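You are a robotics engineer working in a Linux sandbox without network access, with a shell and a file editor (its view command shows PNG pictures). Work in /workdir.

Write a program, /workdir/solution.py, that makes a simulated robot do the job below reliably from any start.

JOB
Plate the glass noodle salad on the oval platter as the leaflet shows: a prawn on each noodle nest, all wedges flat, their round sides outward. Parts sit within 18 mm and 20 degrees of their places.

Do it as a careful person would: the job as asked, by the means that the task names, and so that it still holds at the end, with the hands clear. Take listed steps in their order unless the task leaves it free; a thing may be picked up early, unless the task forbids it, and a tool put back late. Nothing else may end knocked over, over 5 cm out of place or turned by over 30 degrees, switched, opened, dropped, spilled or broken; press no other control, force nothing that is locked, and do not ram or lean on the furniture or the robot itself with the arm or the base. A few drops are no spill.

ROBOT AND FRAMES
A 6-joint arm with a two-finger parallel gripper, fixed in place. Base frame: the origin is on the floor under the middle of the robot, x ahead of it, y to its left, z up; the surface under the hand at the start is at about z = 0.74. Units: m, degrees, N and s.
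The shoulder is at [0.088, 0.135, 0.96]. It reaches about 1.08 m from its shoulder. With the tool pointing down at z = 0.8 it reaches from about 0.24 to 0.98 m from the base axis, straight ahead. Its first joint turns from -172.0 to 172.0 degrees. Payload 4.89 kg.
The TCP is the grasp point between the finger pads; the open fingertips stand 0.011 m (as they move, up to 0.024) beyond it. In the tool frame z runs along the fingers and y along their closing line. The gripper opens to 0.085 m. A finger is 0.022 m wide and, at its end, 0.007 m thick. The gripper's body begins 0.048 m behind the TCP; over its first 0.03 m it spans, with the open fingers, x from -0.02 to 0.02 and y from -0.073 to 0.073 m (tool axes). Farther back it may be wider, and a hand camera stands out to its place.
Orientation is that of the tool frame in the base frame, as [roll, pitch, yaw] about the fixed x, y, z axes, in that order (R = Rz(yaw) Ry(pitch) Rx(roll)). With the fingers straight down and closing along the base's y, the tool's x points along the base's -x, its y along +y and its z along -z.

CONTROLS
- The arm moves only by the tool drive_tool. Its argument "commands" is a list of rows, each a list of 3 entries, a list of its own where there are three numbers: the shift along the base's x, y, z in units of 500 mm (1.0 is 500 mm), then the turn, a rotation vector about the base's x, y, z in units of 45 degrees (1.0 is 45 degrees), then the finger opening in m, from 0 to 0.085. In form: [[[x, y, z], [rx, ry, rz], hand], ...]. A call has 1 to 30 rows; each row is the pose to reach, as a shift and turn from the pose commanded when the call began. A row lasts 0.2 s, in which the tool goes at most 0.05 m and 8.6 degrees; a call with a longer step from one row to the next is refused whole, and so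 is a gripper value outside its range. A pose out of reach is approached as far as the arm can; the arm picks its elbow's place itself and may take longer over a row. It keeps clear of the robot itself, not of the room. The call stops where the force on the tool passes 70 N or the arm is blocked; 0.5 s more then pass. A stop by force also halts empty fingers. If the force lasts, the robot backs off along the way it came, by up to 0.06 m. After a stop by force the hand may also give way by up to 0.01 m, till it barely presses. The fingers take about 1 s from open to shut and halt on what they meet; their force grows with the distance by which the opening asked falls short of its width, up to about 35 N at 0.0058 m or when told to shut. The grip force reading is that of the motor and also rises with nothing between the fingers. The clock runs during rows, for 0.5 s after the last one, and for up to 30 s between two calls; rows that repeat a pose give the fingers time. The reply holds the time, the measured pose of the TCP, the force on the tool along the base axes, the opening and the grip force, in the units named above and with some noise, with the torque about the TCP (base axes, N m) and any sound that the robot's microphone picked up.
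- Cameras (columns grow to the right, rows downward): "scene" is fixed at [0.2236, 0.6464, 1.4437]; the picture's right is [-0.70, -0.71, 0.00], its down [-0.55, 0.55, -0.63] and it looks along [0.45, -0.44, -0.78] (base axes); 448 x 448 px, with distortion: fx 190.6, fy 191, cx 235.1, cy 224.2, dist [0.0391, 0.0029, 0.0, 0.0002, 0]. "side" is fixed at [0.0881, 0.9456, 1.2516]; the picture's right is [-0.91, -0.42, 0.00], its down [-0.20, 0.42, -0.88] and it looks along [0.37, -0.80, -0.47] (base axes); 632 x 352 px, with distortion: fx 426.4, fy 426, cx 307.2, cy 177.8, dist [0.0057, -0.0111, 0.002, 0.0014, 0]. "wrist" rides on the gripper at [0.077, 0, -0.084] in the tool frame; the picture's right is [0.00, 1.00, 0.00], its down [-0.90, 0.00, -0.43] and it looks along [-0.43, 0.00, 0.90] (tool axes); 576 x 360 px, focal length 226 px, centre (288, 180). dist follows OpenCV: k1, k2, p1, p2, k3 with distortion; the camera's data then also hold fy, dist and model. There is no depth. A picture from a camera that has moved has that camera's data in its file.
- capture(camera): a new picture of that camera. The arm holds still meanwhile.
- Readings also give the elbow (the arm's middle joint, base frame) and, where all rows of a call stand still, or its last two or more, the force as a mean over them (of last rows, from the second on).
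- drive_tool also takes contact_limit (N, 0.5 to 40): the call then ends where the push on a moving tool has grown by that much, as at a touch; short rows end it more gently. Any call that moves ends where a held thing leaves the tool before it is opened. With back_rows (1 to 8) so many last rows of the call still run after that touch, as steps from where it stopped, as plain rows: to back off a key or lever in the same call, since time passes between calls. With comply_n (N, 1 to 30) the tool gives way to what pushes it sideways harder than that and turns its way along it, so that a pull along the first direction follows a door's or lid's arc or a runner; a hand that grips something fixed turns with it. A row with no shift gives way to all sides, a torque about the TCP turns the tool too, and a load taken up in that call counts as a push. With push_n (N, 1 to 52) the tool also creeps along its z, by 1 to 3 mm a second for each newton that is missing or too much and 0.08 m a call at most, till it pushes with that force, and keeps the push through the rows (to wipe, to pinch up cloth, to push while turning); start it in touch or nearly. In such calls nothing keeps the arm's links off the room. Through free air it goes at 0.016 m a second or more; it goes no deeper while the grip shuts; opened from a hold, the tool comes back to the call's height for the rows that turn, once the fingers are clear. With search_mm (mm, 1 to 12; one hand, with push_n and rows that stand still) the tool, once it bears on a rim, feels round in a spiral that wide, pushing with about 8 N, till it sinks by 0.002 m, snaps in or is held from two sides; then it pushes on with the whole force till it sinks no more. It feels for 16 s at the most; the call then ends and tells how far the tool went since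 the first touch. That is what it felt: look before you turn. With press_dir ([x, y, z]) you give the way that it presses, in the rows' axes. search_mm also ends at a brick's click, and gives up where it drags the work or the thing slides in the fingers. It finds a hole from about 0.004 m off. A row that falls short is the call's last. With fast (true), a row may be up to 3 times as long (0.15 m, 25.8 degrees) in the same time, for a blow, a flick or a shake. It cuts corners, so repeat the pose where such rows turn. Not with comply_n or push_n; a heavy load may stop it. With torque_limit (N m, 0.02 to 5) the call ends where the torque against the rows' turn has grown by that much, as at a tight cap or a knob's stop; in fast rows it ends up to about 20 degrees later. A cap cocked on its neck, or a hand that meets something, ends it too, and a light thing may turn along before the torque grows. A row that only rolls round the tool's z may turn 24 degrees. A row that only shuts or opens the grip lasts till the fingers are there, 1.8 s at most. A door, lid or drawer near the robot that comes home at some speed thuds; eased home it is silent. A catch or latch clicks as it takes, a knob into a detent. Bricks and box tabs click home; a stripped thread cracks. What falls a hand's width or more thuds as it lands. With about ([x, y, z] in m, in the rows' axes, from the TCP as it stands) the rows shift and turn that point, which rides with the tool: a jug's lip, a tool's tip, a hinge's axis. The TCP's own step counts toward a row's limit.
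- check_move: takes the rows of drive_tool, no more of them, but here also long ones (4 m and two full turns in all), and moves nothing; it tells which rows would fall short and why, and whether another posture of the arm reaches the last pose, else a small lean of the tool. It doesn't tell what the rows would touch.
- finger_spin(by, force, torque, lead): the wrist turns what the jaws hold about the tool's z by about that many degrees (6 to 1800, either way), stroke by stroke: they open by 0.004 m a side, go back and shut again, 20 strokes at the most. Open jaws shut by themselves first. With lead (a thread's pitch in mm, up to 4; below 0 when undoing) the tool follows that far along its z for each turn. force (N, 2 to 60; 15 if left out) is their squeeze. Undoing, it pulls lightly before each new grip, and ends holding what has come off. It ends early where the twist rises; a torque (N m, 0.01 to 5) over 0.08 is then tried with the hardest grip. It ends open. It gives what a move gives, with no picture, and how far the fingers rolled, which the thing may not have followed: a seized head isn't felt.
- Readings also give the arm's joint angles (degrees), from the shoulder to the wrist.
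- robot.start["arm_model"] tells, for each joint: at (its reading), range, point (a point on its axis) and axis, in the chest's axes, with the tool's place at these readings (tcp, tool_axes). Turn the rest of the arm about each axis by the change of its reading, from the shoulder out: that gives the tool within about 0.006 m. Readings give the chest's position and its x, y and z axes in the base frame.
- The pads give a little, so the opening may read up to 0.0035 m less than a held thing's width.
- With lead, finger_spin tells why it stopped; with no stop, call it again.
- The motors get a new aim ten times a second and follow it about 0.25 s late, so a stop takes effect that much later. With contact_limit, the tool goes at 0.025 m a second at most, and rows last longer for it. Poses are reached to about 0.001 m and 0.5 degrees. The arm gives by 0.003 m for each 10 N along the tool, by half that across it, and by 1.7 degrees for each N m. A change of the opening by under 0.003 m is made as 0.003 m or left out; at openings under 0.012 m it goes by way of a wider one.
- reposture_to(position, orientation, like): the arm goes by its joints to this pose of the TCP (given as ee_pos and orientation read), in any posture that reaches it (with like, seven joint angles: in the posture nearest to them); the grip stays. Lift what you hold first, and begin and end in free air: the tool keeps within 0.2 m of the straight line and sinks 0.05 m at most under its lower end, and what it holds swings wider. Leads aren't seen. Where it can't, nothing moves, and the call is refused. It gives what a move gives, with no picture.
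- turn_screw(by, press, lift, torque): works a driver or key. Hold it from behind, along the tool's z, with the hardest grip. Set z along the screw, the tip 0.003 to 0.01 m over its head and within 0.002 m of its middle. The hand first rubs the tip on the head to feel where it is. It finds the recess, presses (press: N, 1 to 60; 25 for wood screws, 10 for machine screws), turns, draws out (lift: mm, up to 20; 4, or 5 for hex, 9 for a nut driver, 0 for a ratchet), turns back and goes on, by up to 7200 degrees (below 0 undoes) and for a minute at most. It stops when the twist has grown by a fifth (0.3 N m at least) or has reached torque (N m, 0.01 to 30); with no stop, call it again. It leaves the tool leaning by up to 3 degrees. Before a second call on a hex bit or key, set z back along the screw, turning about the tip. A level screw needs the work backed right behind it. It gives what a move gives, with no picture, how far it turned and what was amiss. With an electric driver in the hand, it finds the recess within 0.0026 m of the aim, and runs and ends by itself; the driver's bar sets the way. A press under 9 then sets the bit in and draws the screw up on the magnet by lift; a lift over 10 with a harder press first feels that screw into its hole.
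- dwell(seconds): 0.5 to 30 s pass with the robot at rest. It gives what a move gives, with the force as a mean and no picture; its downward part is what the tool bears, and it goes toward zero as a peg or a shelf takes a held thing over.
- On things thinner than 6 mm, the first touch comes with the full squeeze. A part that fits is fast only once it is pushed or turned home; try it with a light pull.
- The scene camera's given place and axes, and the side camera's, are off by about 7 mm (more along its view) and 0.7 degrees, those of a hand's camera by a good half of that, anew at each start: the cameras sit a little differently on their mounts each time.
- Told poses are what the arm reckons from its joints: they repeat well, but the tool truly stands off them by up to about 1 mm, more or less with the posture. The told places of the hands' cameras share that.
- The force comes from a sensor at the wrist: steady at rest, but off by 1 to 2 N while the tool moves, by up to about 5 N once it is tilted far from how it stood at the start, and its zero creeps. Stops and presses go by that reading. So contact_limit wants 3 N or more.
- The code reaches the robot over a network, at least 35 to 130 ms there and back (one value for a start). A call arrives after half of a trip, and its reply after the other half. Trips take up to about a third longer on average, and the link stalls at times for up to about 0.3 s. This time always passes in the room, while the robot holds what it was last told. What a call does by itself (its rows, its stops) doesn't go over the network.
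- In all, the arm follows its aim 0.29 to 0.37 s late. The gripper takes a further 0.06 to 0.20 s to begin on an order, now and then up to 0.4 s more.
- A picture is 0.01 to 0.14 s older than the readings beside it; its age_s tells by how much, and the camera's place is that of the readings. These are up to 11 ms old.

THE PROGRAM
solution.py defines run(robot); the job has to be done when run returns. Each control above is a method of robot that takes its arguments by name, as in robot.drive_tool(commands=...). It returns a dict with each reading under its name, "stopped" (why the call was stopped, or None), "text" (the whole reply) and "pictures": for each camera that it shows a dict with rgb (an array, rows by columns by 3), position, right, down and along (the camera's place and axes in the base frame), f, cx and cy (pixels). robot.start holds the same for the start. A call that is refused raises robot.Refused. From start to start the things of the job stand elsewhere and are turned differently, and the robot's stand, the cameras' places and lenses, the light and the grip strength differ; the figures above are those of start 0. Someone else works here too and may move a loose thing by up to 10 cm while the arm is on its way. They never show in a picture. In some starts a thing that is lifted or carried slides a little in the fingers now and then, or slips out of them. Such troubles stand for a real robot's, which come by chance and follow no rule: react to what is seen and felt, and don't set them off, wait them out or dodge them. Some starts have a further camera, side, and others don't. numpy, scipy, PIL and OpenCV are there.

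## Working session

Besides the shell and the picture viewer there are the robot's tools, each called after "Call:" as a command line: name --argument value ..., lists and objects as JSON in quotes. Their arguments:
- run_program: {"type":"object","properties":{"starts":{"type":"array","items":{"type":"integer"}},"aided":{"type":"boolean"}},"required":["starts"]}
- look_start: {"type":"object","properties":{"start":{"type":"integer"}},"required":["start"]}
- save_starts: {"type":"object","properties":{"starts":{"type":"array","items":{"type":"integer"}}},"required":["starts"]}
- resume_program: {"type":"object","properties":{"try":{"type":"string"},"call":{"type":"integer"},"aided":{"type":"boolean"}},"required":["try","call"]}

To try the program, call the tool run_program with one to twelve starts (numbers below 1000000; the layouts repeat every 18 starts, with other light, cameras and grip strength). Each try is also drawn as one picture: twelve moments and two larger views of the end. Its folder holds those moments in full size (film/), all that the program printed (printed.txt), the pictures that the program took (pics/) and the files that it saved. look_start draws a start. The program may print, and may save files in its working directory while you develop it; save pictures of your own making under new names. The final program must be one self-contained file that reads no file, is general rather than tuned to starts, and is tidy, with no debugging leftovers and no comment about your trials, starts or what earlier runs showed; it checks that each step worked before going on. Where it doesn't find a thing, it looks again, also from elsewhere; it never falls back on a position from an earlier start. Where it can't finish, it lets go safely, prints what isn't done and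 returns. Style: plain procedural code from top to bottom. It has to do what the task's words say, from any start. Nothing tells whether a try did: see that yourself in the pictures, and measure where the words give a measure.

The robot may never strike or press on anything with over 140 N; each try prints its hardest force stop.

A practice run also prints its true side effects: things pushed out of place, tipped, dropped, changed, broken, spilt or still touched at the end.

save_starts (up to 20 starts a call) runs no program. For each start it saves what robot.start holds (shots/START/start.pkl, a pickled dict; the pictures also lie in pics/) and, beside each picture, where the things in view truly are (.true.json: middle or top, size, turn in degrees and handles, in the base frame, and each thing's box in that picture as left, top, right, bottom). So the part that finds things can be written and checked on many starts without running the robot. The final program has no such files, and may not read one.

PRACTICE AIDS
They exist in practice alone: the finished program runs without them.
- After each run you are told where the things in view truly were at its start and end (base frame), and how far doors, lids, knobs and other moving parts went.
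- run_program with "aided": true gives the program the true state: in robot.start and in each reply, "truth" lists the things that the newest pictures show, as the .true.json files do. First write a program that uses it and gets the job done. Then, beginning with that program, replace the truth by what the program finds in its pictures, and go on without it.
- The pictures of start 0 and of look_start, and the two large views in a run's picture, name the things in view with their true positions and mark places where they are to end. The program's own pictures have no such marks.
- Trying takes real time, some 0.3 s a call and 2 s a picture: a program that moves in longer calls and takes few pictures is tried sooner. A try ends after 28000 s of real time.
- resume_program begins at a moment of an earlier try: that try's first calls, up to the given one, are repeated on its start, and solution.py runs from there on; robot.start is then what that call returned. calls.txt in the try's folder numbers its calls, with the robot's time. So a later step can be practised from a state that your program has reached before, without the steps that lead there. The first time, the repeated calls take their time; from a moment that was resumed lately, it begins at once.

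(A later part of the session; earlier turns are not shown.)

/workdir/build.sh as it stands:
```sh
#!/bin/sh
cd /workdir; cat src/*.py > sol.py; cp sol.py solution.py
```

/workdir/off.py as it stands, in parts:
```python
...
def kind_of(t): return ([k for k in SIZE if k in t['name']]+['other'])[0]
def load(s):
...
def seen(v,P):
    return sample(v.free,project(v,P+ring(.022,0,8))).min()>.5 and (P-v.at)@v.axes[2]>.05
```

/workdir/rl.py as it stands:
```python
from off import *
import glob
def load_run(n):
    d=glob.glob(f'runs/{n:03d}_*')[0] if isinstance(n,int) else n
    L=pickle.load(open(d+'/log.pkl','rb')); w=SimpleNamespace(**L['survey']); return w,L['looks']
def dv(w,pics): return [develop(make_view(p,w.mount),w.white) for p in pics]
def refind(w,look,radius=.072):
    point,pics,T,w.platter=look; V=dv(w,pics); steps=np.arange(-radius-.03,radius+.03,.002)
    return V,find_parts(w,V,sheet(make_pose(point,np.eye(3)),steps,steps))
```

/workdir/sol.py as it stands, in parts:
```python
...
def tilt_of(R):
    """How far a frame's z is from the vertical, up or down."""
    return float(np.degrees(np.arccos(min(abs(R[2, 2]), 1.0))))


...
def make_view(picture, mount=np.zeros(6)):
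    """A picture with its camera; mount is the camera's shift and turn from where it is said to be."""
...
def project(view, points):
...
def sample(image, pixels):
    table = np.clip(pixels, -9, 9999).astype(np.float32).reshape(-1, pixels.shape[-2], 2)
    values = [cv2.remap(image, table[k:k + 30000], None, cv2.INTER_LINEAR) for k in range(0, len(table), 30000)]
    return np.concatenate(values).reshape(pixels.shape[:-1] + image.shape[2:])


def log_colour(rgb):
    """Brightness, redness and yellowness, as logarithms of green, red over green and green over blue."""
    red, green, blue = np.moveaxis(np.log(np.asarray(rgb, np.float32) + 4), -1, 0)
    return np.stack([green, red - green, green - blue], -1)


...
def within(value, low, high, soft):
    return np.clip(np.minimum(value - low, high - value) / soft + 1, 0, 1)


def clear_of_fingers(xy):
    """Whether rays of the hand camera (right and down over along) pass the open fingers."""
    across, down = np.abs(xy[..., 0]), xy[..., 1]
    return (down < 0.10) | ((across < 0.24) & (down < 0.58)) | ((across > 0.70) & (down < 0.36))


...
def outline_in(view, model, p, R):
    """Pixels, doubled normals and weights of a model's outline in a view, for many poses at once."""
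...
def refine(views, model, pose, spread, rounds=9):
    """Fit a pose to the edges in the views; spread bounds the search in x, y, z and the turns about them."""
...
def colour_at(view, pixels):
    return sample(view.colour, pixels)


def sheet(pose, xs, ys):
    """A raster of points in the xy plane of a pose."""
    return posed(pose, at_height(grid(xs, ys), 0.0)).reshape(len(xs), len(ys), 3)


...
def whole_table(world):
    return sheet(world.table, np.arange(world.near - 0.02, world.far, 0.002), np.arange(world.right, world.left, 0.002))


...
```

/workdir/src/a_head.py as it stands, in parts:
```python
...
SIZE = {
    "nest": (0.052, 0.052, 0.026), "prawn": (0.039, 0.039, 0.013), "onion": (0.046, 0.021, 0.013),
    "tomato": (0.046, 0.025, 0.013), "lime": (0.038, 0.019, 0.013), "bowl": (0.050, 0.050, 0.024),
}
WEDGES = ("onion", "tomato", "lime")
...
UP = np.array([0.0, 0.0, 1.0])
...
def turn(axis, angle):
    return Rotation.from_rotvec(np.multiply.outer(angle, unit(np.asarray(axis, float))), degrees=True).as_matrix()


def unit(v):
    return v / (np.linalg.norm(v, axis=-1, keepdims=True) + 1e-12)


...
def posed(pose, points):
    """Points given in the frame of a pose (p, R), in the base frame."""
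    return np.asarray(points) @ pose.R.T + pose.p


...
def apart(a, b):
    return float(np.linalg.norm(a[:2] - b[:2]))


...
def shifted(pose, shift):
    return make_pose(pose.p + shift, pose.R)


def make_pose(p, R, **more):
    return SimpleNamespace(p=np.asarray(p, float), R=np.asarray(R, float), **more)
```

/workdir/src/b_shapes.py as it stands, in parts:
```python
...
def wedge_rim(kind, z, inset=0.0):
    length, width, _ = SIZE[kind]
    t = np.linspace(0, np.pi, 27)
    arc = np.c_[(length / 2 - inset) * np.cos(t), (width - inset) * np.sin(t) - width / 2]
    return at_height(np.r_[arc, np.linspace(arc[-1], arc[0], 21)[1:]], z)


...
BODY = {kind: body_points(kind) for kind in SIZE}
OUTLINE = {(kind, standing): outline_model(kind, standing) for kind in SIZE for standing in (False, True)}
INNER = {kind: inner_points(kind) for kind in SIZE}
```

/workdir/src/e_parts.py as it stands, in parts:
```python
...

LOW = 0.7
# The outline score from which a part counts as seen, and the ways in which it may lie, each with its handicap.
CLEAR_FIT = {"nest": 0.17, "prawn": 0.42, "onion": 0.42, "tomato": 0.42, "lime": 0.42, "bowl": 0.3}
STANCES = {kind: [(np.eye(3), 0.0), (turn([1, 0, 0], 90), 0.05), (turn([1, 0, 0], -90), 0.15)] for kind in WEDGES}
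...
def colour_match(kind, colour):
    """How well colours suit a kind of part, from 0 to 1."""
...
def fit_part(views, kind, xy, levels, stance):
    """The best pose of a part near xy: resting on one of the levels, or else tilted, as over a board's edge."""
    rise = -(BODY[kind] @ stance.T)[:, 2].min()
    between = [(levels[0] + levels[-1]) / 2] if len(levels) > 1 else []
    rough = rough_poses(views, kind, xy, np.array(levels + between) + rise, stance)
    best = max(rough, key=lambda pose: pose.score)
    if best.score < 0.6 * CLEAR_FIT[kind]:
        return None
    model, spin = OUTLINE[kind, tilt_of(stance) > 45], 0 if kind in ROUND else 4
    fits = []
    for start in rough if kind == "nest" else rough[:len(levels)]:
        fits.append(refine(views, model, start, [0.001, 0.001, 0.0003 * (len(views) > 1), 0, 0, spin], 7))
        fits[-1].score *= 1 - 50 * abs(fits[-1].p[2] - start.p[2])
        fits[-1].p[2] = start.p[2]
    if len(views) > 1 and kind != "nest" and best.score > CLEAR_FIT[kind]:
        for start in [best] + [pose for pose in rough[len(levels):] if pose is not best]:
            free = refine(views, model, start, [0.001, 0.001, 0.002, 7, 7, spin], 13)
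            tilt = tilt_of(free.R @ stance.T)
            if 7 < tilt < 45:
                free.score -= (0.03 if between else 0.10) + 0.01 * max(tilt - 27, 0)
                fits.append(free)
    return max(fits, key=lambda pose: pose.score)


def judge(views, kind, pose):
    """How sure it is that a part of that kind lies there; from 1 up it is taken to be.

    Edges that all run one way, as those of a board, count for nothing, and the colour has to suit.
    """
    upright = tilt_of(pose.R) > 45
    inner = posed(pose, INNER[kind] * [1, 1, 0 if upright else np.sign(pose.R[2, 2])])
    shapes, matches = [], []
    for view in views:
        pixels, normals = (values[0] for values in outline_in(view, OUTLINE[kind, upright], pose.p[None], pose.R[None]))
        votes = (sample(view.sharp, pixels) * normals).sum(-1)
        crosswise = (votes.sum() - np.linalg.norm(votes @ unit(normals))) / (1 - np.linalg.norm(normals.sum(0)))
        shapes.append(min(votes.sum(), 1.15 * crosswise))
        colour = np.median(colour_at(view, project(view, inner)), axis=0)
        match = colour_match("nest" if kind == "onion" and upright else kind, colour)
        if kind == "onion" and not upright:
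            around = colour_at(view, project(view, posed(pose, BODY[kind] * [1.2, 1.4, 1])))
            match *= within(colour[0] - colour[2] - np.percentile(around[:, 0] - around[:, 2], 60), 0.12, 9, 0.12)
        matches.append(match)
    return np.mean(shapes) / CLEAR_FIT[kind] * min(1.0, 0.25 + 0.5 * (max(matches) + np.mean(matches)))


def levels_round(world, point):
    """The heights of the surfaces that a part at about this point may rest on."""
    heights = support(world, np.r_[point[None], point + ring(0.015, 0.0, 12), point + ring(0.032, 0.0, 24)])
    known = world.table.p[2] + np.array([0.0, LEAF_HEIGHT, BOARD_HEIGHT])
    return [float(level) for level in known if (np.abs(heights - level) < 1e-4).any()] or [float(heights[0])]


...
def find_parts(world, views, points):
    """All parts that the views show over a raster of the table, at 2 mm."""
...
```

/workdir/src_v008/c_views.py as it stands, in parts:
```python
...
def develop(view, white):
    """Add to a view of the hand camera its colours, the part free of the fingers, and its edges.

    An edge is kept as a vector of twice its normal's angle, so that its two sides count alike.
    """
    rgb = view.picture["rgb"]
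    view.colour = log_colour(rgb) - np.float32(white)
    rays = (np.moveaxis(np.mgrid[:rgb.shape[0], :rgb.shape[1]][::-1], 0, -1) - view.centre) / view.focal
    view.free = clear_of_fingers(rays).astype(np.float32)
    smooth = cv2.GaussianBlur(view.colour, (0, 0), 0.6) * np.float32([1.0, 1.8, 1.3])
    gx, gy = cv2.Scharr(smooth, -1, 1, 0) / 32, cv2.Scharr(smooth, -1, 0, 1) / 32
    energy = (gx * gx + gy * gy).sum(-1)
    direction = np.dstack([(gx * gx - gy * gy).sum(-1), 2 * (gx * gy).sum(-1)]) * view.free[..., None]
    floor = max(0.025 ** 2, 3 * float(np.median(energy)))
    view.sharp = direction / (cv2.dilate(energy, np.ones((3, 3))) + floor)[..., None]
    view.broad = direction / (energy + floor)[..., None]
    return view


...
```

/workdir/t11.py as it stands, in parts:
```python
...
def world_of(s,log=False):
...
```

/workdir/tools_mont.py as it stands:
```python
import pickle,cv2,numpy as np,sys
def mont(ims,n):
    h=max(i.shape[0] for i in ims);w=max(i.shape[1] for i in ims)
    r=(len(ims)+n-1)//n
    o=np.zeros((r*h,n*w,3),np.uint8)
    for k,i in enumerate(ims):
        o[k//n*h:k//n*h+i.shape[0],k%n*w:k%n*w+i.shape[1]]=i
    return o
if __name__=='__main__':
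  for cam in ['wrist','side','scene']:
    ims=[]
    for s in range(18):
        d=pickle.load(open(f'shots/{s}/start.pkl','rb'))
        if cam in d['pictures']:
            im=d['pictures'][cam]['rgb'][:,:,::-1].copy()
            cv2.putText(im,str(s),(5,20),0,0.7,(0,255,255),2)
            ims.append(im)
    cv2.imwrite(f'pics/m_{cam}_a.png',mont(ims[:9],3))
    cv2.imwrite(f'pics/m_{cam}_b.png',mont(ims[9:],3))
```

View /workdir/pics/a.png

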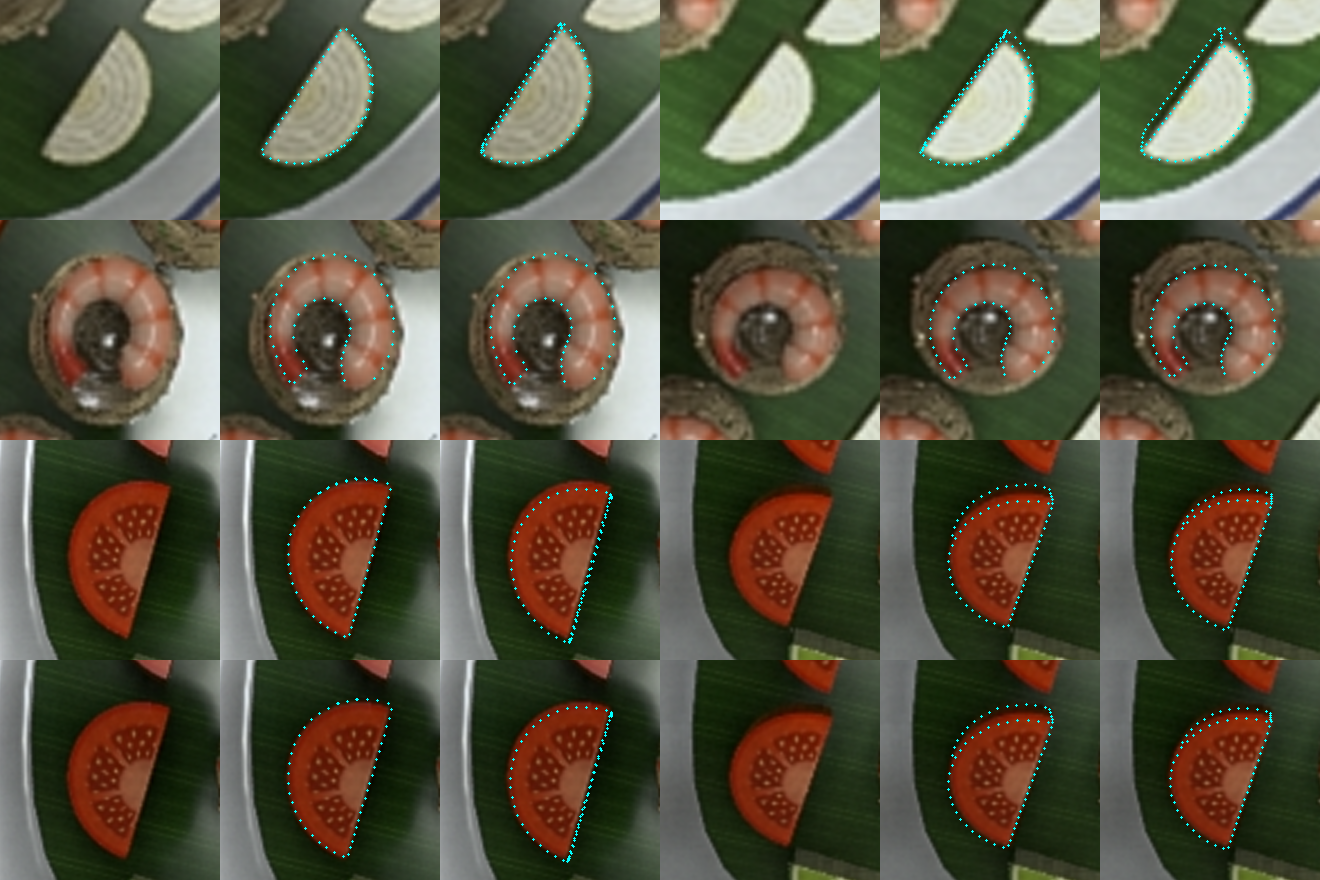

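```bash
cd /workdir && export OMP_NUM_THREADS=1 OPENBLAS_NUM_THREADS=1; python3 - <<'E'
from rl import *
w,L=load_run(8)
for t in L[72][2]: print({k:v for k,v in t.items() if k in('name','centre','size','yaw','tilt','foot_top_z')})
S={}
for s in range(18):
    for t in pickle.load(open(f'data/d{s}.pkl','rb'))['truth']:
        S.setdefault(kind_of(t),set()).add(tuple(t['size']))
print(S)
E
```

```text
{'name': 'oval platter', 'centre': [0.46, 0.026, 0.751], 'size': [0.346, 0.216, 0.022], 'yaw': -16.0, 'tilt': 0, 'foot_top_z': [0.74, 0.762]}
{'name': 'glass noodle nest', 'centre': [0.405, 0.042, 0.759], 'size': [0.052, 0.051, 0.026], 'yaw': -90.0, 'tilt': 0, 'foot_top_z': [0.746, 0.772]}
{'name': 'prawn', 'centre': [0.458, 0.028, 0.779], 'size': [0.039, 0.039, 0.013], 'yaw': 19.0, 'tilt': 0, 'foot_top_z': [0.772, 0.785]}
{'name': 'glass noodle nest', 'centre': [0.46, 0.027, 0.759], 'size': [0.052, 0.051, 0.026], 'yaw': 68.0, 'tilt': 0, 'foot_top_z': [0.746, 0.772]}
{'name': 'prawn', 'centre': [0.513, 0.014, 0.779], 'size': [0.039, 0.039, 0.013], 'yaw': 58.0, 'tilt': 0, 'foot_top_z': [0.772, 0.785]}
{'name': 'glass noodle nest', 'centre': [0.516, 0.012, 0.759], 'size': [0.052, 0.051, 0.026], 'yaw': -138.0, 'tilt': 0, 'foot_top_z': [0.746, 0.772]}
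{'name': 'prawn', 'centre': [0.404, 0.043, 0.779], 'size': [0.039, 0.039, 0.013], 'yaw': -22.0, 'tilt': 0, 'foot_top_z': [0.772, 0.785]}
{'name': 'tomato wedge', 'centre': [0.37, -0.006, 0.752], 'size': [0.046, 0.025, 0.013], 'yaw': 164.0, 'tilt': 0, 'foot_top_z': [0.746, 0.759]}
{'name': 'onion wedge', 'centre': [0.55, 0.06, 0.752], 'size': [0.046, 0.021, 0.013], 'yaw': -15.0, 'tilt': 0, 'foot_top_z': [0.746, 0.759]}
{'name': 'tomato wedge', 'centre': [0.418, -0.024, 0.752], 'size': [0.046, 0.025, 0.013], 'yaw': 165.0, 'tilt': 0, 'foot_top_z': [0.746, 0.759]}
{'name': 'onion wedge', 'centre': [0.45, 0.092, 0.752], 'size': [0.046, 0.021, 0.013], 'yaw': -15.0, 'tilt': 0, 'foot_top_z': [0.746, 0.759]}
{'name': 'tomato wedge', 'centre': [0.469, -0.038, 0.752], 'size': [0.046, 0.025, 0.013], 'yaw': 165.0, 'tilt': 0, 'foot_top_z': [0.746, 0.759]}
{'name': 'onion wedge', 'centre': [0.502, 0.078, 0.752], 'size': [0.046, 0.021, 0.013], 'yaw': -16.0, 'tilt': 0, 'foot_top_z': [0.746, 0.759]}
{'name': 'tomato wedge', 'centre': [0.521, -0.048, 0.752], 'size': [0.046, 0.025, 0.013], 'yaw': 164.0, 'tilt': 0, 'foot_top_z': [0.746, 0.759]}
{'name': 'onion wedge', 'centre': [0.398, 0.102, 0.752], 'size': [0.046, 0.021, 0.013], 'yaw': -15.0, 'tilt': 0, 'foot_top_z': [0.746, 0.759]}
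{'name': 'lime wedge', 'centre': [0.578, 0.016, 0.752], 'size': [0.038, 0.019, 0.013], 'yaw': -105.0, 'tilt': 0, 'foot_top_z': [0.746, 0.759]}
{'other': {(0.346, 0.216, 0.022)}, 'nest': {(0.052, 0.051, 0.026)}, 'prawn': {(0.039, 0.039, 0.013)}, 'tomato': {(0.046, 0.025, 0.013)}, 'onion': {(0.046, 0.021, 0.013)}, 'lime': {(0.038, 0.019, 0.013)}}
```

```bash
cd /workdir && export OMP_NUM_THREADS=1 OPENBLAS_NUM_THREADS=1; cat > t18.py <<'E'
from off import *
acc={}
for s in range(18):
    D,plat,V,C,white=load(s)
    for t,vs in C:
        P=np.array(t['centre']); k=kind_of(t)
        if k not in WEDGES or t['tilt'] or not all(seen(v,P) for v in vs): continue
        P[2]=t['foot_top_z'][0]+.0065
        v=min(vs,key=lambda v:apart(v.at,P))
        f=refine([v],OUTLINE[k,False],make_pose(P,turn(UP,t['yaw'])),[.002,.002,0,0,0,0],12)
        g=np.arange(-.025,.025,.0001); acc.setdefault(k,[]).append(sample(v.picture['rgb'],project(v,sheet(shifted(f,.0065*UP),g,g))).astype(float))
ims=[]
for k in WEDGES:
    im=np.mean(acc[k],0).astype(np.uint8)[...,::-1].transpose(1,0,2)[::-1].copy()[80:420]
    for q in wedge_rim(k,0): cv2.circle(im,(int(250+q[0]*1e4),int(170-q[1]*1e4)),2,(255,255,0),-1)
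    ims.append(im)
cv2.imwrite('pics/a.png',np.hstack(ims))
E
python3 t18.py
```

```text
(no output)
```

View /workdir/pics/a.png

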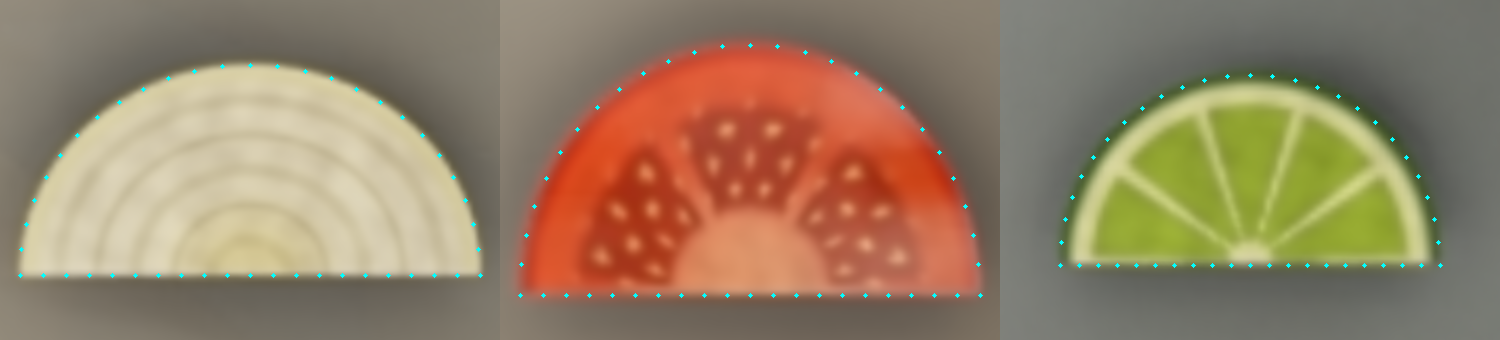

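```bash
cd /workdir && cat t11.py t12.py t14.py
```

```text
from off import *
def draw_world(w,res=.003,parts=()):
    xs,ys=np.arange(.6,-.35,-res),np.arange(.85,-.8,-res)
    P=sheet(w.table,xs,ys)+[0,0,.008]
    im,_=mosaic(w.views,P,lambda v,px:sample(v.picture['rgb'],px)); im=im[...,::-1].astype(np.uint8).copy()
    for m,c in [(support(w,P)>w.table.p[2]+.001,(0,255,255)),(furniture(w,P,0.0)>0,(0,0,255))]:
        im[m&~ndimage.binary_erosion(m)]=c
    for q in parts:
        l=local(w.table,posed(q,BODY[q.kind])); px=np.c_[(ys[0]-l[:,1])/res,(xs[0]-l[:,0])/res]
        cv2.polylines(im,[cv2.convexHull(px.round().astype(np.int32))],True,(255,255,0)); cv2.putText(im,q.kind[0],tuple(px.max(0).astype(int)),0,.4,(255,255,255))
    return im
def world_of(s,log=False):
    D,plat,V,C,white=load(s); t0=time.time()
    sp=spot_platter([make_view(p) for p in D['start']['pictures'].values()],np.array([.3,.15,.746]),.8,.02)
    s2=spot_platter([make_view(D['survey'][1]['pictures']['wrist'])],sp.p,.06,.005)
    p2,m,n=fit_leaf([r['pictures']['wrist'] for r in D['survey']],s2,np.zeros(6),True)
    w=SimpleNamespace(platter=plat,views=V,cloth=None,boards=[],leaflet=None,parts=[])
    t1=time.time(); map_table(w); map_leaflet(w); t2=time.time(); map_boards_and_cloth(w)
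    if log: print(s,round(sp.score,2),((sp.p-plat.p)[:2]*1e3).round(),round(s2.score,2),((p2.p-plat.p)[:2]*1e3).round(),n,(rim_white(V,plat)-white).round(2),'hd',round(heading(w.table.R[:,0]),1),np.round([w.near,w.far,w.right,w.left],2),'lf',w.leaflet and round(w.leaflet.score,2),[(b.half*2e3).round() for b in w.boards],np.round([t1-t0,t2-t1,time.time()-t2],1))
    return D,w,C
if __name__=='__main__':
    ims=[]
    for s in range(18):
        D,w,C=world_of(s,True); ims.append(draw_world(w,.004))
    cv2.imwrite('pics/a.png',mont(ims,4))
from t11 import *
ims=[]; G={}
for s in map(int,sys.argv[1:]):
    D,w,C=world_of(s); t0=time.time()
    P=sheet(w.table,np.arange(w.near-.02,w.far,.002),np.arange(w.right,w.left,.002))
    F=find_parts(w,w.views,P); T=D['truth'][1:]; used=set(); out=[]
    for t in T:
        k=kind_of(t); c=np.array(t['centre']); m=[i for i,f in enumerate(F) if f.kind==k and apart(f.p,c)<.015]
        if not m:
            if any(in_sight(w,v,c) for v in w.views): out.append(f'MISS {k} {c}'); ims.append(crop(min([v for v in w.views if in_sight(w,v,c)],key=lambda v:np.linalg.norm(v.at-c)),c,None,.09,130))
            continue
        f=F[m[0]]; used.add(m[0]); e=(f.p-c)*1e3; dy=wrap(heading(f.R[:,0])-t['yaw'])*(k not in ROUND); G.setdefault(k,[]).append(f.sure)
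        if abs(e).max()>7 or abs(dy)>20 or (abs(tilt_of(f.R)-t['tilt'])>12 and k!='nest') or f.sure<.95: out.append(f'{k} e{e.round()} dy{dy:.0f} t{t["tilt"]}/{tilt_of(f.R):.0f} s{f.sure:.2f}')
    for i,f in enumerate(F):
        if i not in used and f.sure>.85:
            out.append(f'+{f.kind}:{f.sure:.2f}'+(f't{tilt_of(f.R):.0f}' if tilt_of(f.R)>1 else ''))
            if f.kind not in('lime','bowl') and f.sure>.9: ims.append(crop(min([v for v in w.views if seen(v,f.p)] or w.views,key=lambda v:np.linalg.norm(v.at-f.p)),f.p,(OUTLINE[f.kind],f),.09,130))
    print(s,round(time.time()-t0),' | '.join(out),flush=True)
for k,g in G.items(): print(k,np.percentile(g,[0,5,25,50]).round(2))
if ims: cv2.imwrite(f'pics/a{sys.argv[1]}.png',mont(ims[:36],12))
from t11 import *
for s in map(int,sys.argv[1:]):
    D,w,C=world_of(s); w.state=D['start']; w.shoulder=np.array([.06,0,.96]); w.failed=[]; w.gap=OPEN
    if w.platter.R[:,1]@w.table.R[:,0]<0: w.platter.R=turn(UP,180)@w.platter.R
    w.parts=[make_pose(t['centre'],turn(UP,t['yaw']),kind=kind_of(t),stance=np.eye(3),tilt=t['tilt']) for t in D['truth'][1:]]
    out=[];t0=time.time()
    for step in RECIPE:
        c=[p for p in w.parts if p.kind==step[0] and not on_platter(w,p)]
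        if not c: continue
        p=c[0]; pl=plan_move(w,p,final_goals(w,p,step)); tag=''
        if pl is None: pl=plan_move(w,p,staging_goals(w,p)); tag='STAGE'
        if pl is None: out.append(f'NONE {p.kind} {p.p} t{p.tilt}')
        else:
            pts=np.r_[hand_points(pl.grasp.width),pl.load]
            r=route(w,aloft(w,pl.pick,pts),aloft(w,tool_at(pl.goal,pl.grasp),pts),pts,[q for q in w.parts if q is not p])
            vp=next(viewpoints(w,p.p,.065,pl.pick.R),None)
            if pl.cost>4.5 or tag or r is None or len(r)>2 or vp is None: out.append(f'{tag}{p.kind}{p.p[:2]} t{p.tilt} c{pl.cost:.1f} w{pl.grasp.width:.3f} lean{tilt_of(pl.pick.R):.0f} snug{int(pl.snug)} r{r and len(r)} {"NOVIEW" if vp is None else ""}')
        q=place_of(w,step); p.p,p.R=q.p,q.R
    print(s,round(time.time()-t0),' | '.join(out),flush=True)
```

```bash
cd /workdir && export OMP_NUM_THREADS=1 OPENBLAS_NUM_THREADS=1; cat > t19.py <<'E'
# flat vs free fit scores under edge variants
from rl import *
import sol
from multiprocessing import Pool
def mk(sig,c):
    def develop2(view, white):
        rgb = view.picture["rgb"].astype(np.float32)
        view.colour = log_colour(rgb) - np.float32(white)
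        rays = (np.moveaxis(np.mgrid[:rgb.shape[0], :rgb.shape[1]][::-1], 0, -1) - view.centre) / view.focal
        view.free = clear_of_fingers(rays).astype(np.float32)
        smooth=cv2.GaussianBlur(rgb,(0,0),.6); lev=cv2.GaussianBlur(rgb,(0,0),sig)+c
        M=np.float32([[0,1,0],[1.8,-1.8,0],[0,1.3,-1.3]])
        gx,gy=(cv2.transform(cv2.Scharr(smooth,-1,*d)/32/lev,M) for d in ((1,0),(0,1)))
        energy = (gx * gx + gy * gy).sum(-1)
        direction = np.dstack([(gx * gx - gy * gy).sum(-1), 2 * (gx * gy).sum(-1)]) * view.free[..., None]
        floor = max(0.025 ** 2, 3 * float(np.median(energy)))
        view.sharp = direction / (cv2.dilate(energy, np.ones((3, 3))) + floor)[..., None]
        view.broad = direction / (energy + floor)[..., None]
        return view
    return develop2
w,L=load_run(8); cases=[]
for point,pics,T,pl in L[::2]:
    V=[make_view(p,w.mount) for p in pics]
    for t in T:
        if kind_of(t) not in('other','nest') and apart(np.array(t['centre']),point)<.06: cases.append((t,V,w.white,'L'))
for s in range(0,18):
    D,plat,V,C,white=load(s)
    for t,vs in C[s%2::2]:
        if kind_of(t)!='nest' and not t['tilt'] and all(seen(v,np.array(t['centre'])) for v in vs): cases.append((t,vs,white,'B'))
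def ev(var):
    dev=develop if var is None else mk(*var); R={}
    for t,V,white,tag in cases:
        k=kind_of(t); P=np.array(t['centre']); P[2]=t['foot_top_z'][0]+.0062
        V=[dev(v,white) for v in V]
        if not all(seen(v,P) for v in V): continue
        g=refine(V,OUTLINE[k,False],make_pose(P,turn(UP,t['yaw'])),[.001,.001,.0003,0,0,4],9)
        f=refine(V,OUTLINE[k,False],g,[.001,.001,.002,7,7,4],13)
        R.setdefault(tag+k,[]).append([g.score,f.score-g.score,tilt_of(f.R),(f.p[2]-P[2])*1e3])
    return str(var)+''.join(f'\n  {k:8s} n{len(r)} flat {np.percentile(np.array(r)[:,0],[0,50]).round(2)} gain {np.percentile(np.array(r)[:,1],[50,100]).round(2)} tilt {np.percentile(np.array(r)[:,2],[50,100]).round(0)} dz {np.percentile(np.array(r)[:,3],[0,50,100]).round(1)}' for k,r in R.items())
with Pool(2) as p:
    for r in p.map(ev,[None,(1.5,6),(2.5,6),(4,6)]): print(r)
E
python3 t19.py
```

```text
None
  Lprawn   n15 flat [0.47 0.51] gain [0.01 0.04] tilt [3. 8.] dz [-1.7 -0.2  0.7]
  Lonion   n12 flat [0.56 0.69] gain [0.01 0.07] tilt [2. 5.] dz [-0.9  0.1  1.2]
  Ltomato  n17 flat [0.6  0.66] gain [0.02 0.1 ] tilt [4. 9.] dz [-0.7  2.9  5.6]
  Llime    n1 flat [0.77 0.77] gain [0.01 0.01] tilt [2. 2.] dz [-2.2 -2.2 -2.2]
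  Bprawn   n11 flat [0.59 0.71] gain [0.   0.02] tilt [2. 6.] dz [-0.9  0.6  1.8]
  Btomato  n14 flat [0.66 0.79] gain [0.   0.01] tilt [1. 3.] dz [-0.   0.7  1.6]
  Bonion   n12 flat [0.76 0.78] gain [0.01 0.02] tilt [1. 2.] dz [0.2 0.8 1.7]
  Blime    n3 flat [0.72 0.79] gain [0.01 0.01] tilt [2. 3.] dz [-0.8 -0.4 -0.2]
(1.5, 6)
  Lprawn   n15 flat [0.48 0.53] gain [0.01 0.03] tilt [3. 8.] dz [-1.9 -0.2  1.1]
  Lonion   n12 flat [0.58 0.68] gain [0.02 0.08] tilt [3. 5.] dz [-0.7  0.3  1.3]
  Ltomato  n17 flat [0.61 0.65] gain [0.02 0.07] tilt [ 4. 10.] dz [-0.8  3.1  5.9]
  Llime    n1 flat [0.77 0.77] gain [0.01 0.01] tilt [2. 2.] dz [-1.8 -1.8 -1.8]
  Bprawn   n11 flat [0.6  0.72] gain [0.   0.02] tilt [2. 6.] dz [-0.8  0.6  1.8]
  Btomato  n14 flat [0.73 0.8 ] gain [0.   0.01] tilt [2. 3.] dz [0.3 1.  1.7]
  Bonion   n12 flat [0.73 0.77] gain [0.01 0.03] tilt [1. 3.] dz [0.5 0.9 1.9]
  Blime    n3 flat [0.79 0.8 ] gain [0.   0.01] tilt [1. 2.] dz [-0.3  0.   0.1]
(2.5, 6)
  Lprawn   n15 flat [0.48 0.53] gain [0.01 0.04] tilt [3. 8.] dz [-2.  -0.2  1. ]
  Lonion   n12 flat [0.6  0.71] gain [0.01 0.06] tilt [2. 5.] dz [-0.9  0.2  1.1]
  Ltomato  n17 flat [0.66 0.7 ] gain [0.02 0.07] tilt [4. 9.] dz [-0.5  2.5  5.1]
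  Llime    n1 flat [0.78 0.78] gain [0. 0.] tilt [1. 1.] dz [-2.1 -2.1 -2.1]
  Bprawn   n11 flat [0.59 0.71] gain [0.   0.02] tilt [2. 6.] dz [-0.9  0.6  1.7]
  Btomato  n14 flat [0.74 0.81] gain [0.   0.01] tilt [1. 2.] dz [0.2 0.7 1.6]
  Bonion   n12 flat [0.74 0.78] gain [0.   0.02] tilt [1. 3.] dz [0.4 0.8 1.8]
  Blime    n3 flat [0.78 0.8 ] gain [0.   0.01] tilt [1. 1.] dz [-0.7 -0.1 -0. ]
(4, 6)
  Lprawn   n15 flat [0.48 0.53] gain [0.01 0.04] tilt [ 3. 11.] dz [-2.  -0.2  0.8]
  Lonion   n12 flat [0.62 0.72] gain [0.01 0.04] tilt [2. 4.] dz [-0.9  0.1  1.1]
  Ltomato  n17 flat [0.7  0.73] gain [0.02 0.04] tilt [3. 8.] dz [-0.5  1.9  4.5]
  Llime    n1 flat [0.78 0.78] gain [0. 0.] tilt [1. 1.] dz [-2. -2. -2.]
  Bprawn   n11 flat [0.59 0.71] gain [0.   0.02] tilt [2. 6.] dz [-1.   0.6  1.5]
  Btomato  n14 flat [0.74 0.82] gain [0.   0.01] tilt [1. 2.] dz [-0.1  0.6  1.5]
  Bonion   n12 flat [0.75 0.79] gain [0.   0.01] tilt [1. 2.] dz [0.3 0.8 1.7]
  Blime    n3 flat [0.77 0.8 ] gain [0.01 0.01] tilt [1. 1.] dz [-0.7 -0.1 -0.1]
```

```bash
cd /workdir && export OMP_NUM_THREADS=1 OPENBLAS_NUM_THREADS=1; python3 - <<'E'
p='src/c_views.py'; s=open(p).read()
s=s.replace('''    rgb = view.picture["rgb"]
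    view.colour''','''    rgb = view.picture["rgb"].astype(np.float32)
    view.colour''')
s=s.replace('''    smooth = cv2.GaussianBlur(view.colour, (0, 0), 0.6) * np.float32([1.0, 1.8, 1.3])
    gx, gy = cv2.Scharr(smooth, -1, 1, 0) / 32, cv2.Scharr(smooth, -1, 0, 1) / 32
''','''    smooth, level = cv2.GaussianBlur(rgb, (0, 0), 0.6), cv2.GaussianBlur(rgb, (0, 0), 4) + 6
    channels = np.float32([[0, 1, 0], [1.8, -1.8, 0], [0, 1.3, -1.3]])
    gx, gy = (cv2.transform(cv2.Scharr(smooth, -1, *order) / 32 / level, channels) for order in ((1, 0), (0, 1)))
''')
open(p,'w').write(s)
E
./build.sh; ls runs/008_start3/pics | wc -l; ls runs/008_start3/pics | head -5; grep -n capture runs/008_start3/calls.txt | sed -n '20,32p'; cat runs/008_start3/pics/$(ls runs/008_start3/pics | grep json | sed -n 30p) | head -c 600
```

```text
420
000_scene.json
000_scene.png
000_side.json
000_side.png
000_wrist.json
47:47 100.2 s capture
49:49 101.3 s capture
67:67 128.2 s capture
73:73 137.0 s capture
75:75 138.2 s capture
77:77 142.5 s capture
79:79 143.7 s capture
101:101 175.8 s capture
103:103 176.9 s capture
105:105 181.2 s capture
107:107 183.1 s capture
129:129 215.7 s capture
135:135 224.9 s capture
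{"position": [0.6167, -0.3229, 1.1535], "right": [0.0035, 1.0, 0.0024], "down": [0.901, -0.0042, 0.4337], "along": [0.4338, 0.0007, -0.901], "f": 226.1, "cx": 288.0, "cy": 180.0, "age_s": 0.034}
```

```bash
cd /workdir && export OMP_NUM_THREADS=1 OPENBLAS_NUM_THREADS=1; python3 - <<'E'
from off import *
import glob,re
fs=sorted(glob.glob('runs/008_start3/pics/*_wrist.png'),key=lambda f:int(f.split('/')[-1].split('_')[0]))
calls=[int(l.split()[0]) for l in open('runs/008_start3/calls.txt') if 'capture' in l]
print(len(fs),len(calls),[f.split('/')[-1] for f in fs[20:26]])
idx=[i for i,c in enumerate(calls) if c-2 not in calls and c+2 not in calls and c>55]
print(idx)
ims=[cv2.resize(cv2.imread(fs[i+1])[130:330,188:388],None,fx=1.2,fy=1.2) for i in idx]
cv2.imwrite('pics/a.png',mont(ims[:24],6))
E
```

```text
208 207 ['058_wrist.png', '060_wrist.png', '082_wrist.png', '089_wrist.png', '091_wrist.png', '094_wrist.png']
[21, 30, 35, 40, 45, 50, 55, 60, 69, 74, 83, 88, 93, 98, 103, 121, 126, 131, 136, 141, 146, 176]
```

View /workdir/pics/a.png

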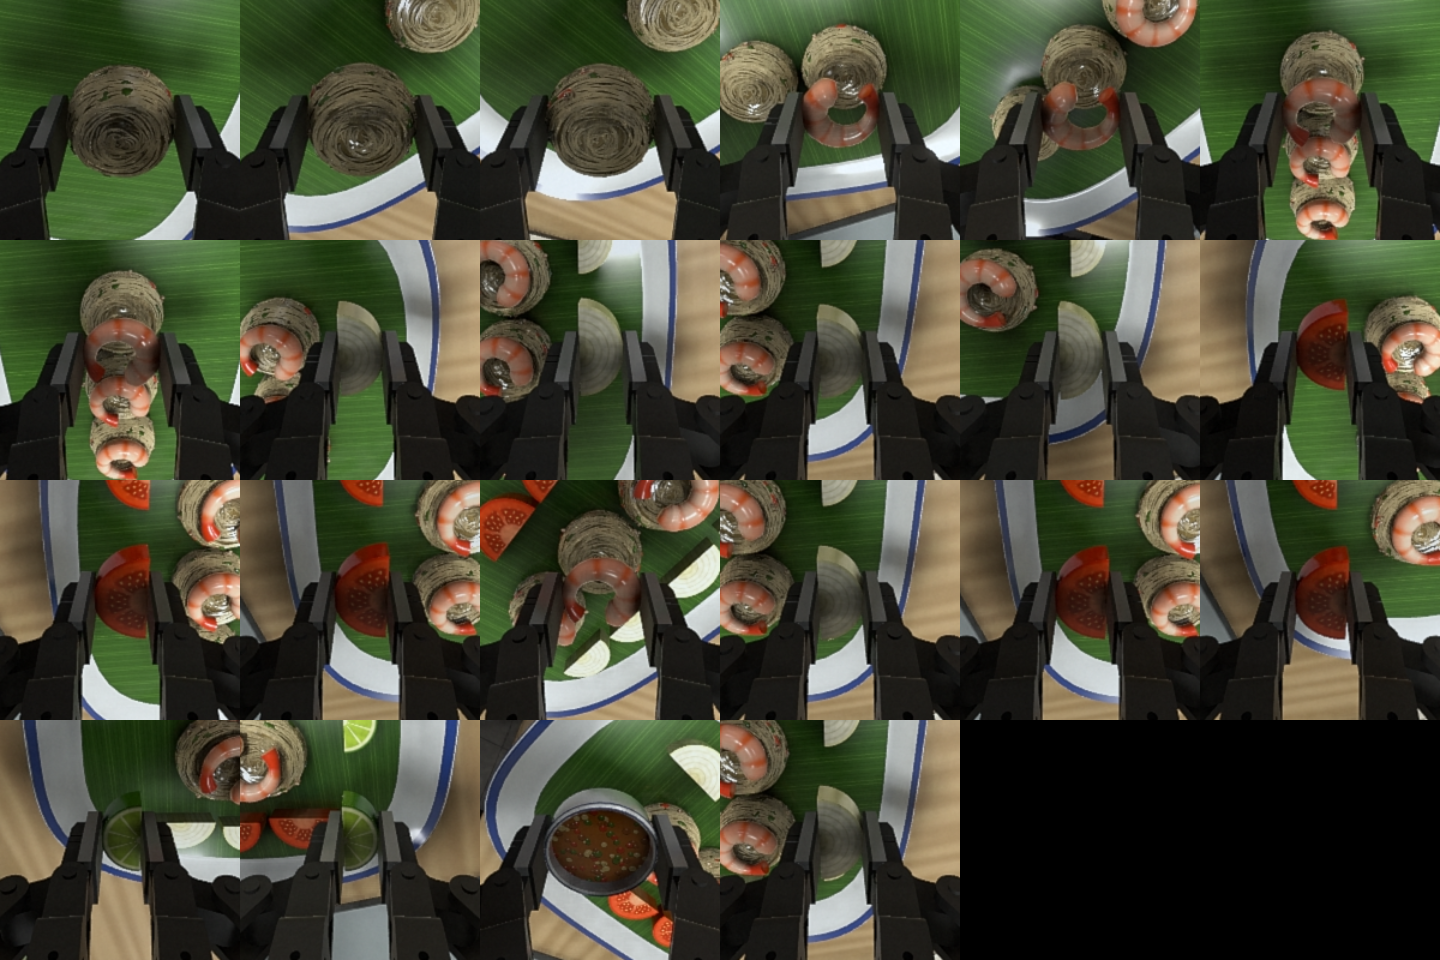

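```bash
cd /workdir && export OMP_NUM_THREADS=1 OPENBLAS_NUM_THREADS=1; python3 - <<'E'
p='src/e_parts.py'; s=open(p).read()
a=s.index('def judge'); b=s.index('def levels_round')
s=s[:a]+'''def colour_fit(views, kind, pose):
    """How well the colours inside a part at that pose suit its kind, from 0.25 to 1."""
    standing = tilt_of(pose.R) > 45
    inner = posed(pose, INNER[kind] * [1, 1, 0 if standing else np.sign(pose.R[2, 2])])
    matches = []
    for view in views:
        colour = np.median(colour_at(view, project(view, inner)), axis=0)
        match = colour_match("nest" if kind == "onion" and standing else kind, colour)
        if kind == "onion" and not standing:
            around = colour_at(view, project(view, posed(pose, BODY[kind] * [1.2, 1.4, 1])))
            match *= within(colour[0] - colour[2] - np.percentile(around[:, 0] - around[:, 2], 60), 0.12, 9, 0.12)
        matches.append(match)
    return min(1.0, 0.25 + 0.5 * (max(matches) + np.mean(matches)))


def judge(views, kind, pose):
    """How sure it is that a part of that kind lies there; from 1 up it is taken to be.

    Edges that all run one way, as those of a board, count for nothing, and the colour has to suit.
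    """
    model = OUTLINE[kind, tilt_of(pose.R) > 45]
    shapes = []
    for view in views:
        pixels, normals = (values[0] for values in outline_in(view, model, pose.p[None], pose.R[None]))
        votes = (sample(view.sharp, pixels) * normals).sum(-1)
        crosswise = (votes.sum() - np.linalg.norm(votes @ unit(normals))) / (1 - np.linalg.norm(normals.sum(0)))
        shapes.append(min(votes.sum(), 1.15 * crosswise))
    return np.mean(shapes) / CLEAR_FIT[kind] * colour_fit(views, kind, pose)


'''+s[b:]
s=s.replace("    if best.score < 0.6 * CLEAR_FIT[kind]:\n","    STAT.append((kind, best.p, best.score / CLEAR_FIT[kind], colour_fit(views, kind, best), tilt_of(stance)))\n    if best.score < 0.6 * CLEAR_FIT[kind]:\n")
s=s.replace("LOW = 0.7\n","LOW = 0.7\nSTAT = []\n")
open(p,'w').write(s)
E
./build.sh; cat > t20.py <<'E'
from rl import *
from t11 import world_of
from multiprocessing import Pool
w,L=load_run(8)
def one(a):
    STAT.clear()
    if a[0]=='L': V,F=refind(w,L[a[1]])
    else:
        D,w2,C=world_of(a[1]); F=find_parts(w2,w2.views,whole_table(w2))
    return [(a[0],k,max([f.sure for f in F if f.kind==k and apart(f.p,p)<.005 and abs(tilt_of(f.stance)-t)<1]+[0]),r,c,t) for k,p,r,c,t in STAT]
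with Pool(2) as p: R=sum(p.map(one,[('L',i) for i in range(0,len(L),2)]+[('S',s) for s in range(0,18,2)],1),[])
for tag in 'LS':
  for k in SIZE:
    A=np.array([r[2:] for r in R if r[0]==tag and r[1]==k]); T=A[A[:,0]>.95]; F=A[A[:,0]<=.95]
    print(tag,k,len(T),'true r',np.percentile(T[:,1],[0,5]).round(2),'c',np.percentile(T[:,2],[0,5]).round(2),'rc',np.percentile(T[:,1]*T[:,2],[0,5]).round(2),'| false',len(F),'pass now',(F[:,1]>.6).sum(),'rc>.6,.8,1',[(F[:,1]*F[:,2]>x).sum() for x in(.6,.8,1)])
E
python3 t20.py
```

```text
L nest 9 true r [1.74 1.88] c [0.3  0.38] rc [0.53 0.73] | false 179 pass now 112 rc>.6,.8,1 [np.int64(61), np.int64(36), np.int64(26)]
L prawn 90 true r [0.78 1.  ] c [0.25 0.42] rc [0.24 0.57] | false 224 pass now 224 rc>.6,.8,1 [np.int64(73), np.int64(73), np.int64(53)]
L onion 47 true r [1.   1.35] c [1. 1.] rc [1.   1.35] | false 1181 pass now 773 rc>.6,.8,1 [np.int64(126), np.int64(83), np.int64(37)]
L tomato 46 true r [1.8  1.91] c [0.3  0.84] rc [0.65 1.78] | false 299 pass now 277 rc>.6,.8,1 [np.int64(28), np.int64(16), np.int64(8)]
L lime 14 true r [1.48 1.71] c [1. 1.] rc [1.48 1.71] | false 440 pass now 426 rc>.6,.8,1 [np.int64(311), np.int64(259), np.int64(159)]
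L bowl 5 true r [2.44 2.45] c [1. 1.] rc [2.44 2.45] | false 42 pass now 42 rc>.6,.8,1 [np.int64(28), np.int64(28), np.int64(25)]
S nest 24 true r [1.61 1.65] c [1. 1.] rc [1.61 1.65] | false 1196 pass now 392 rc>.6,.8,1 [np.int64(186), np.int64(66), np.int64(27)]
S prawn 50 true r [1.07 1.27] c [1. 1.] rc [1.07 1.27] | false 184 pass now 118 rc>.6,.8,1 [np.int64(33), np.int64(28), np.int64(13)]
S onion 36 true r [1.53 1.71] c [1. 1.] rc [1.53 1.71] | false 5019 pass now 2815 rc>.6,.8,1 [np.int64(527), np.int64(187), np.int64(59)]
S tomato 35 true r [1.44 1.54] c [1. 1.] rc [1.44 1.54] | false 195 pass now 137 rc>.6,.8,1 [np.int64(21), np.int64(11), np.int64(6)]
S lime 18 true r [1.41 1.77] c [1. 1.] rc [1.41 1.77] | false 48 pass now 25 rc>.6,.8,1 [np.int64(8), np.int64(5), np.int64(0)]
S bowl 6 true r [2.63 2.63] c [1. 1.] rc [2.63 2.63] | false 19 pass now 19 rc>.6,.8,1 [np.int64(10), np.int64(4), np.int64(1)]
```

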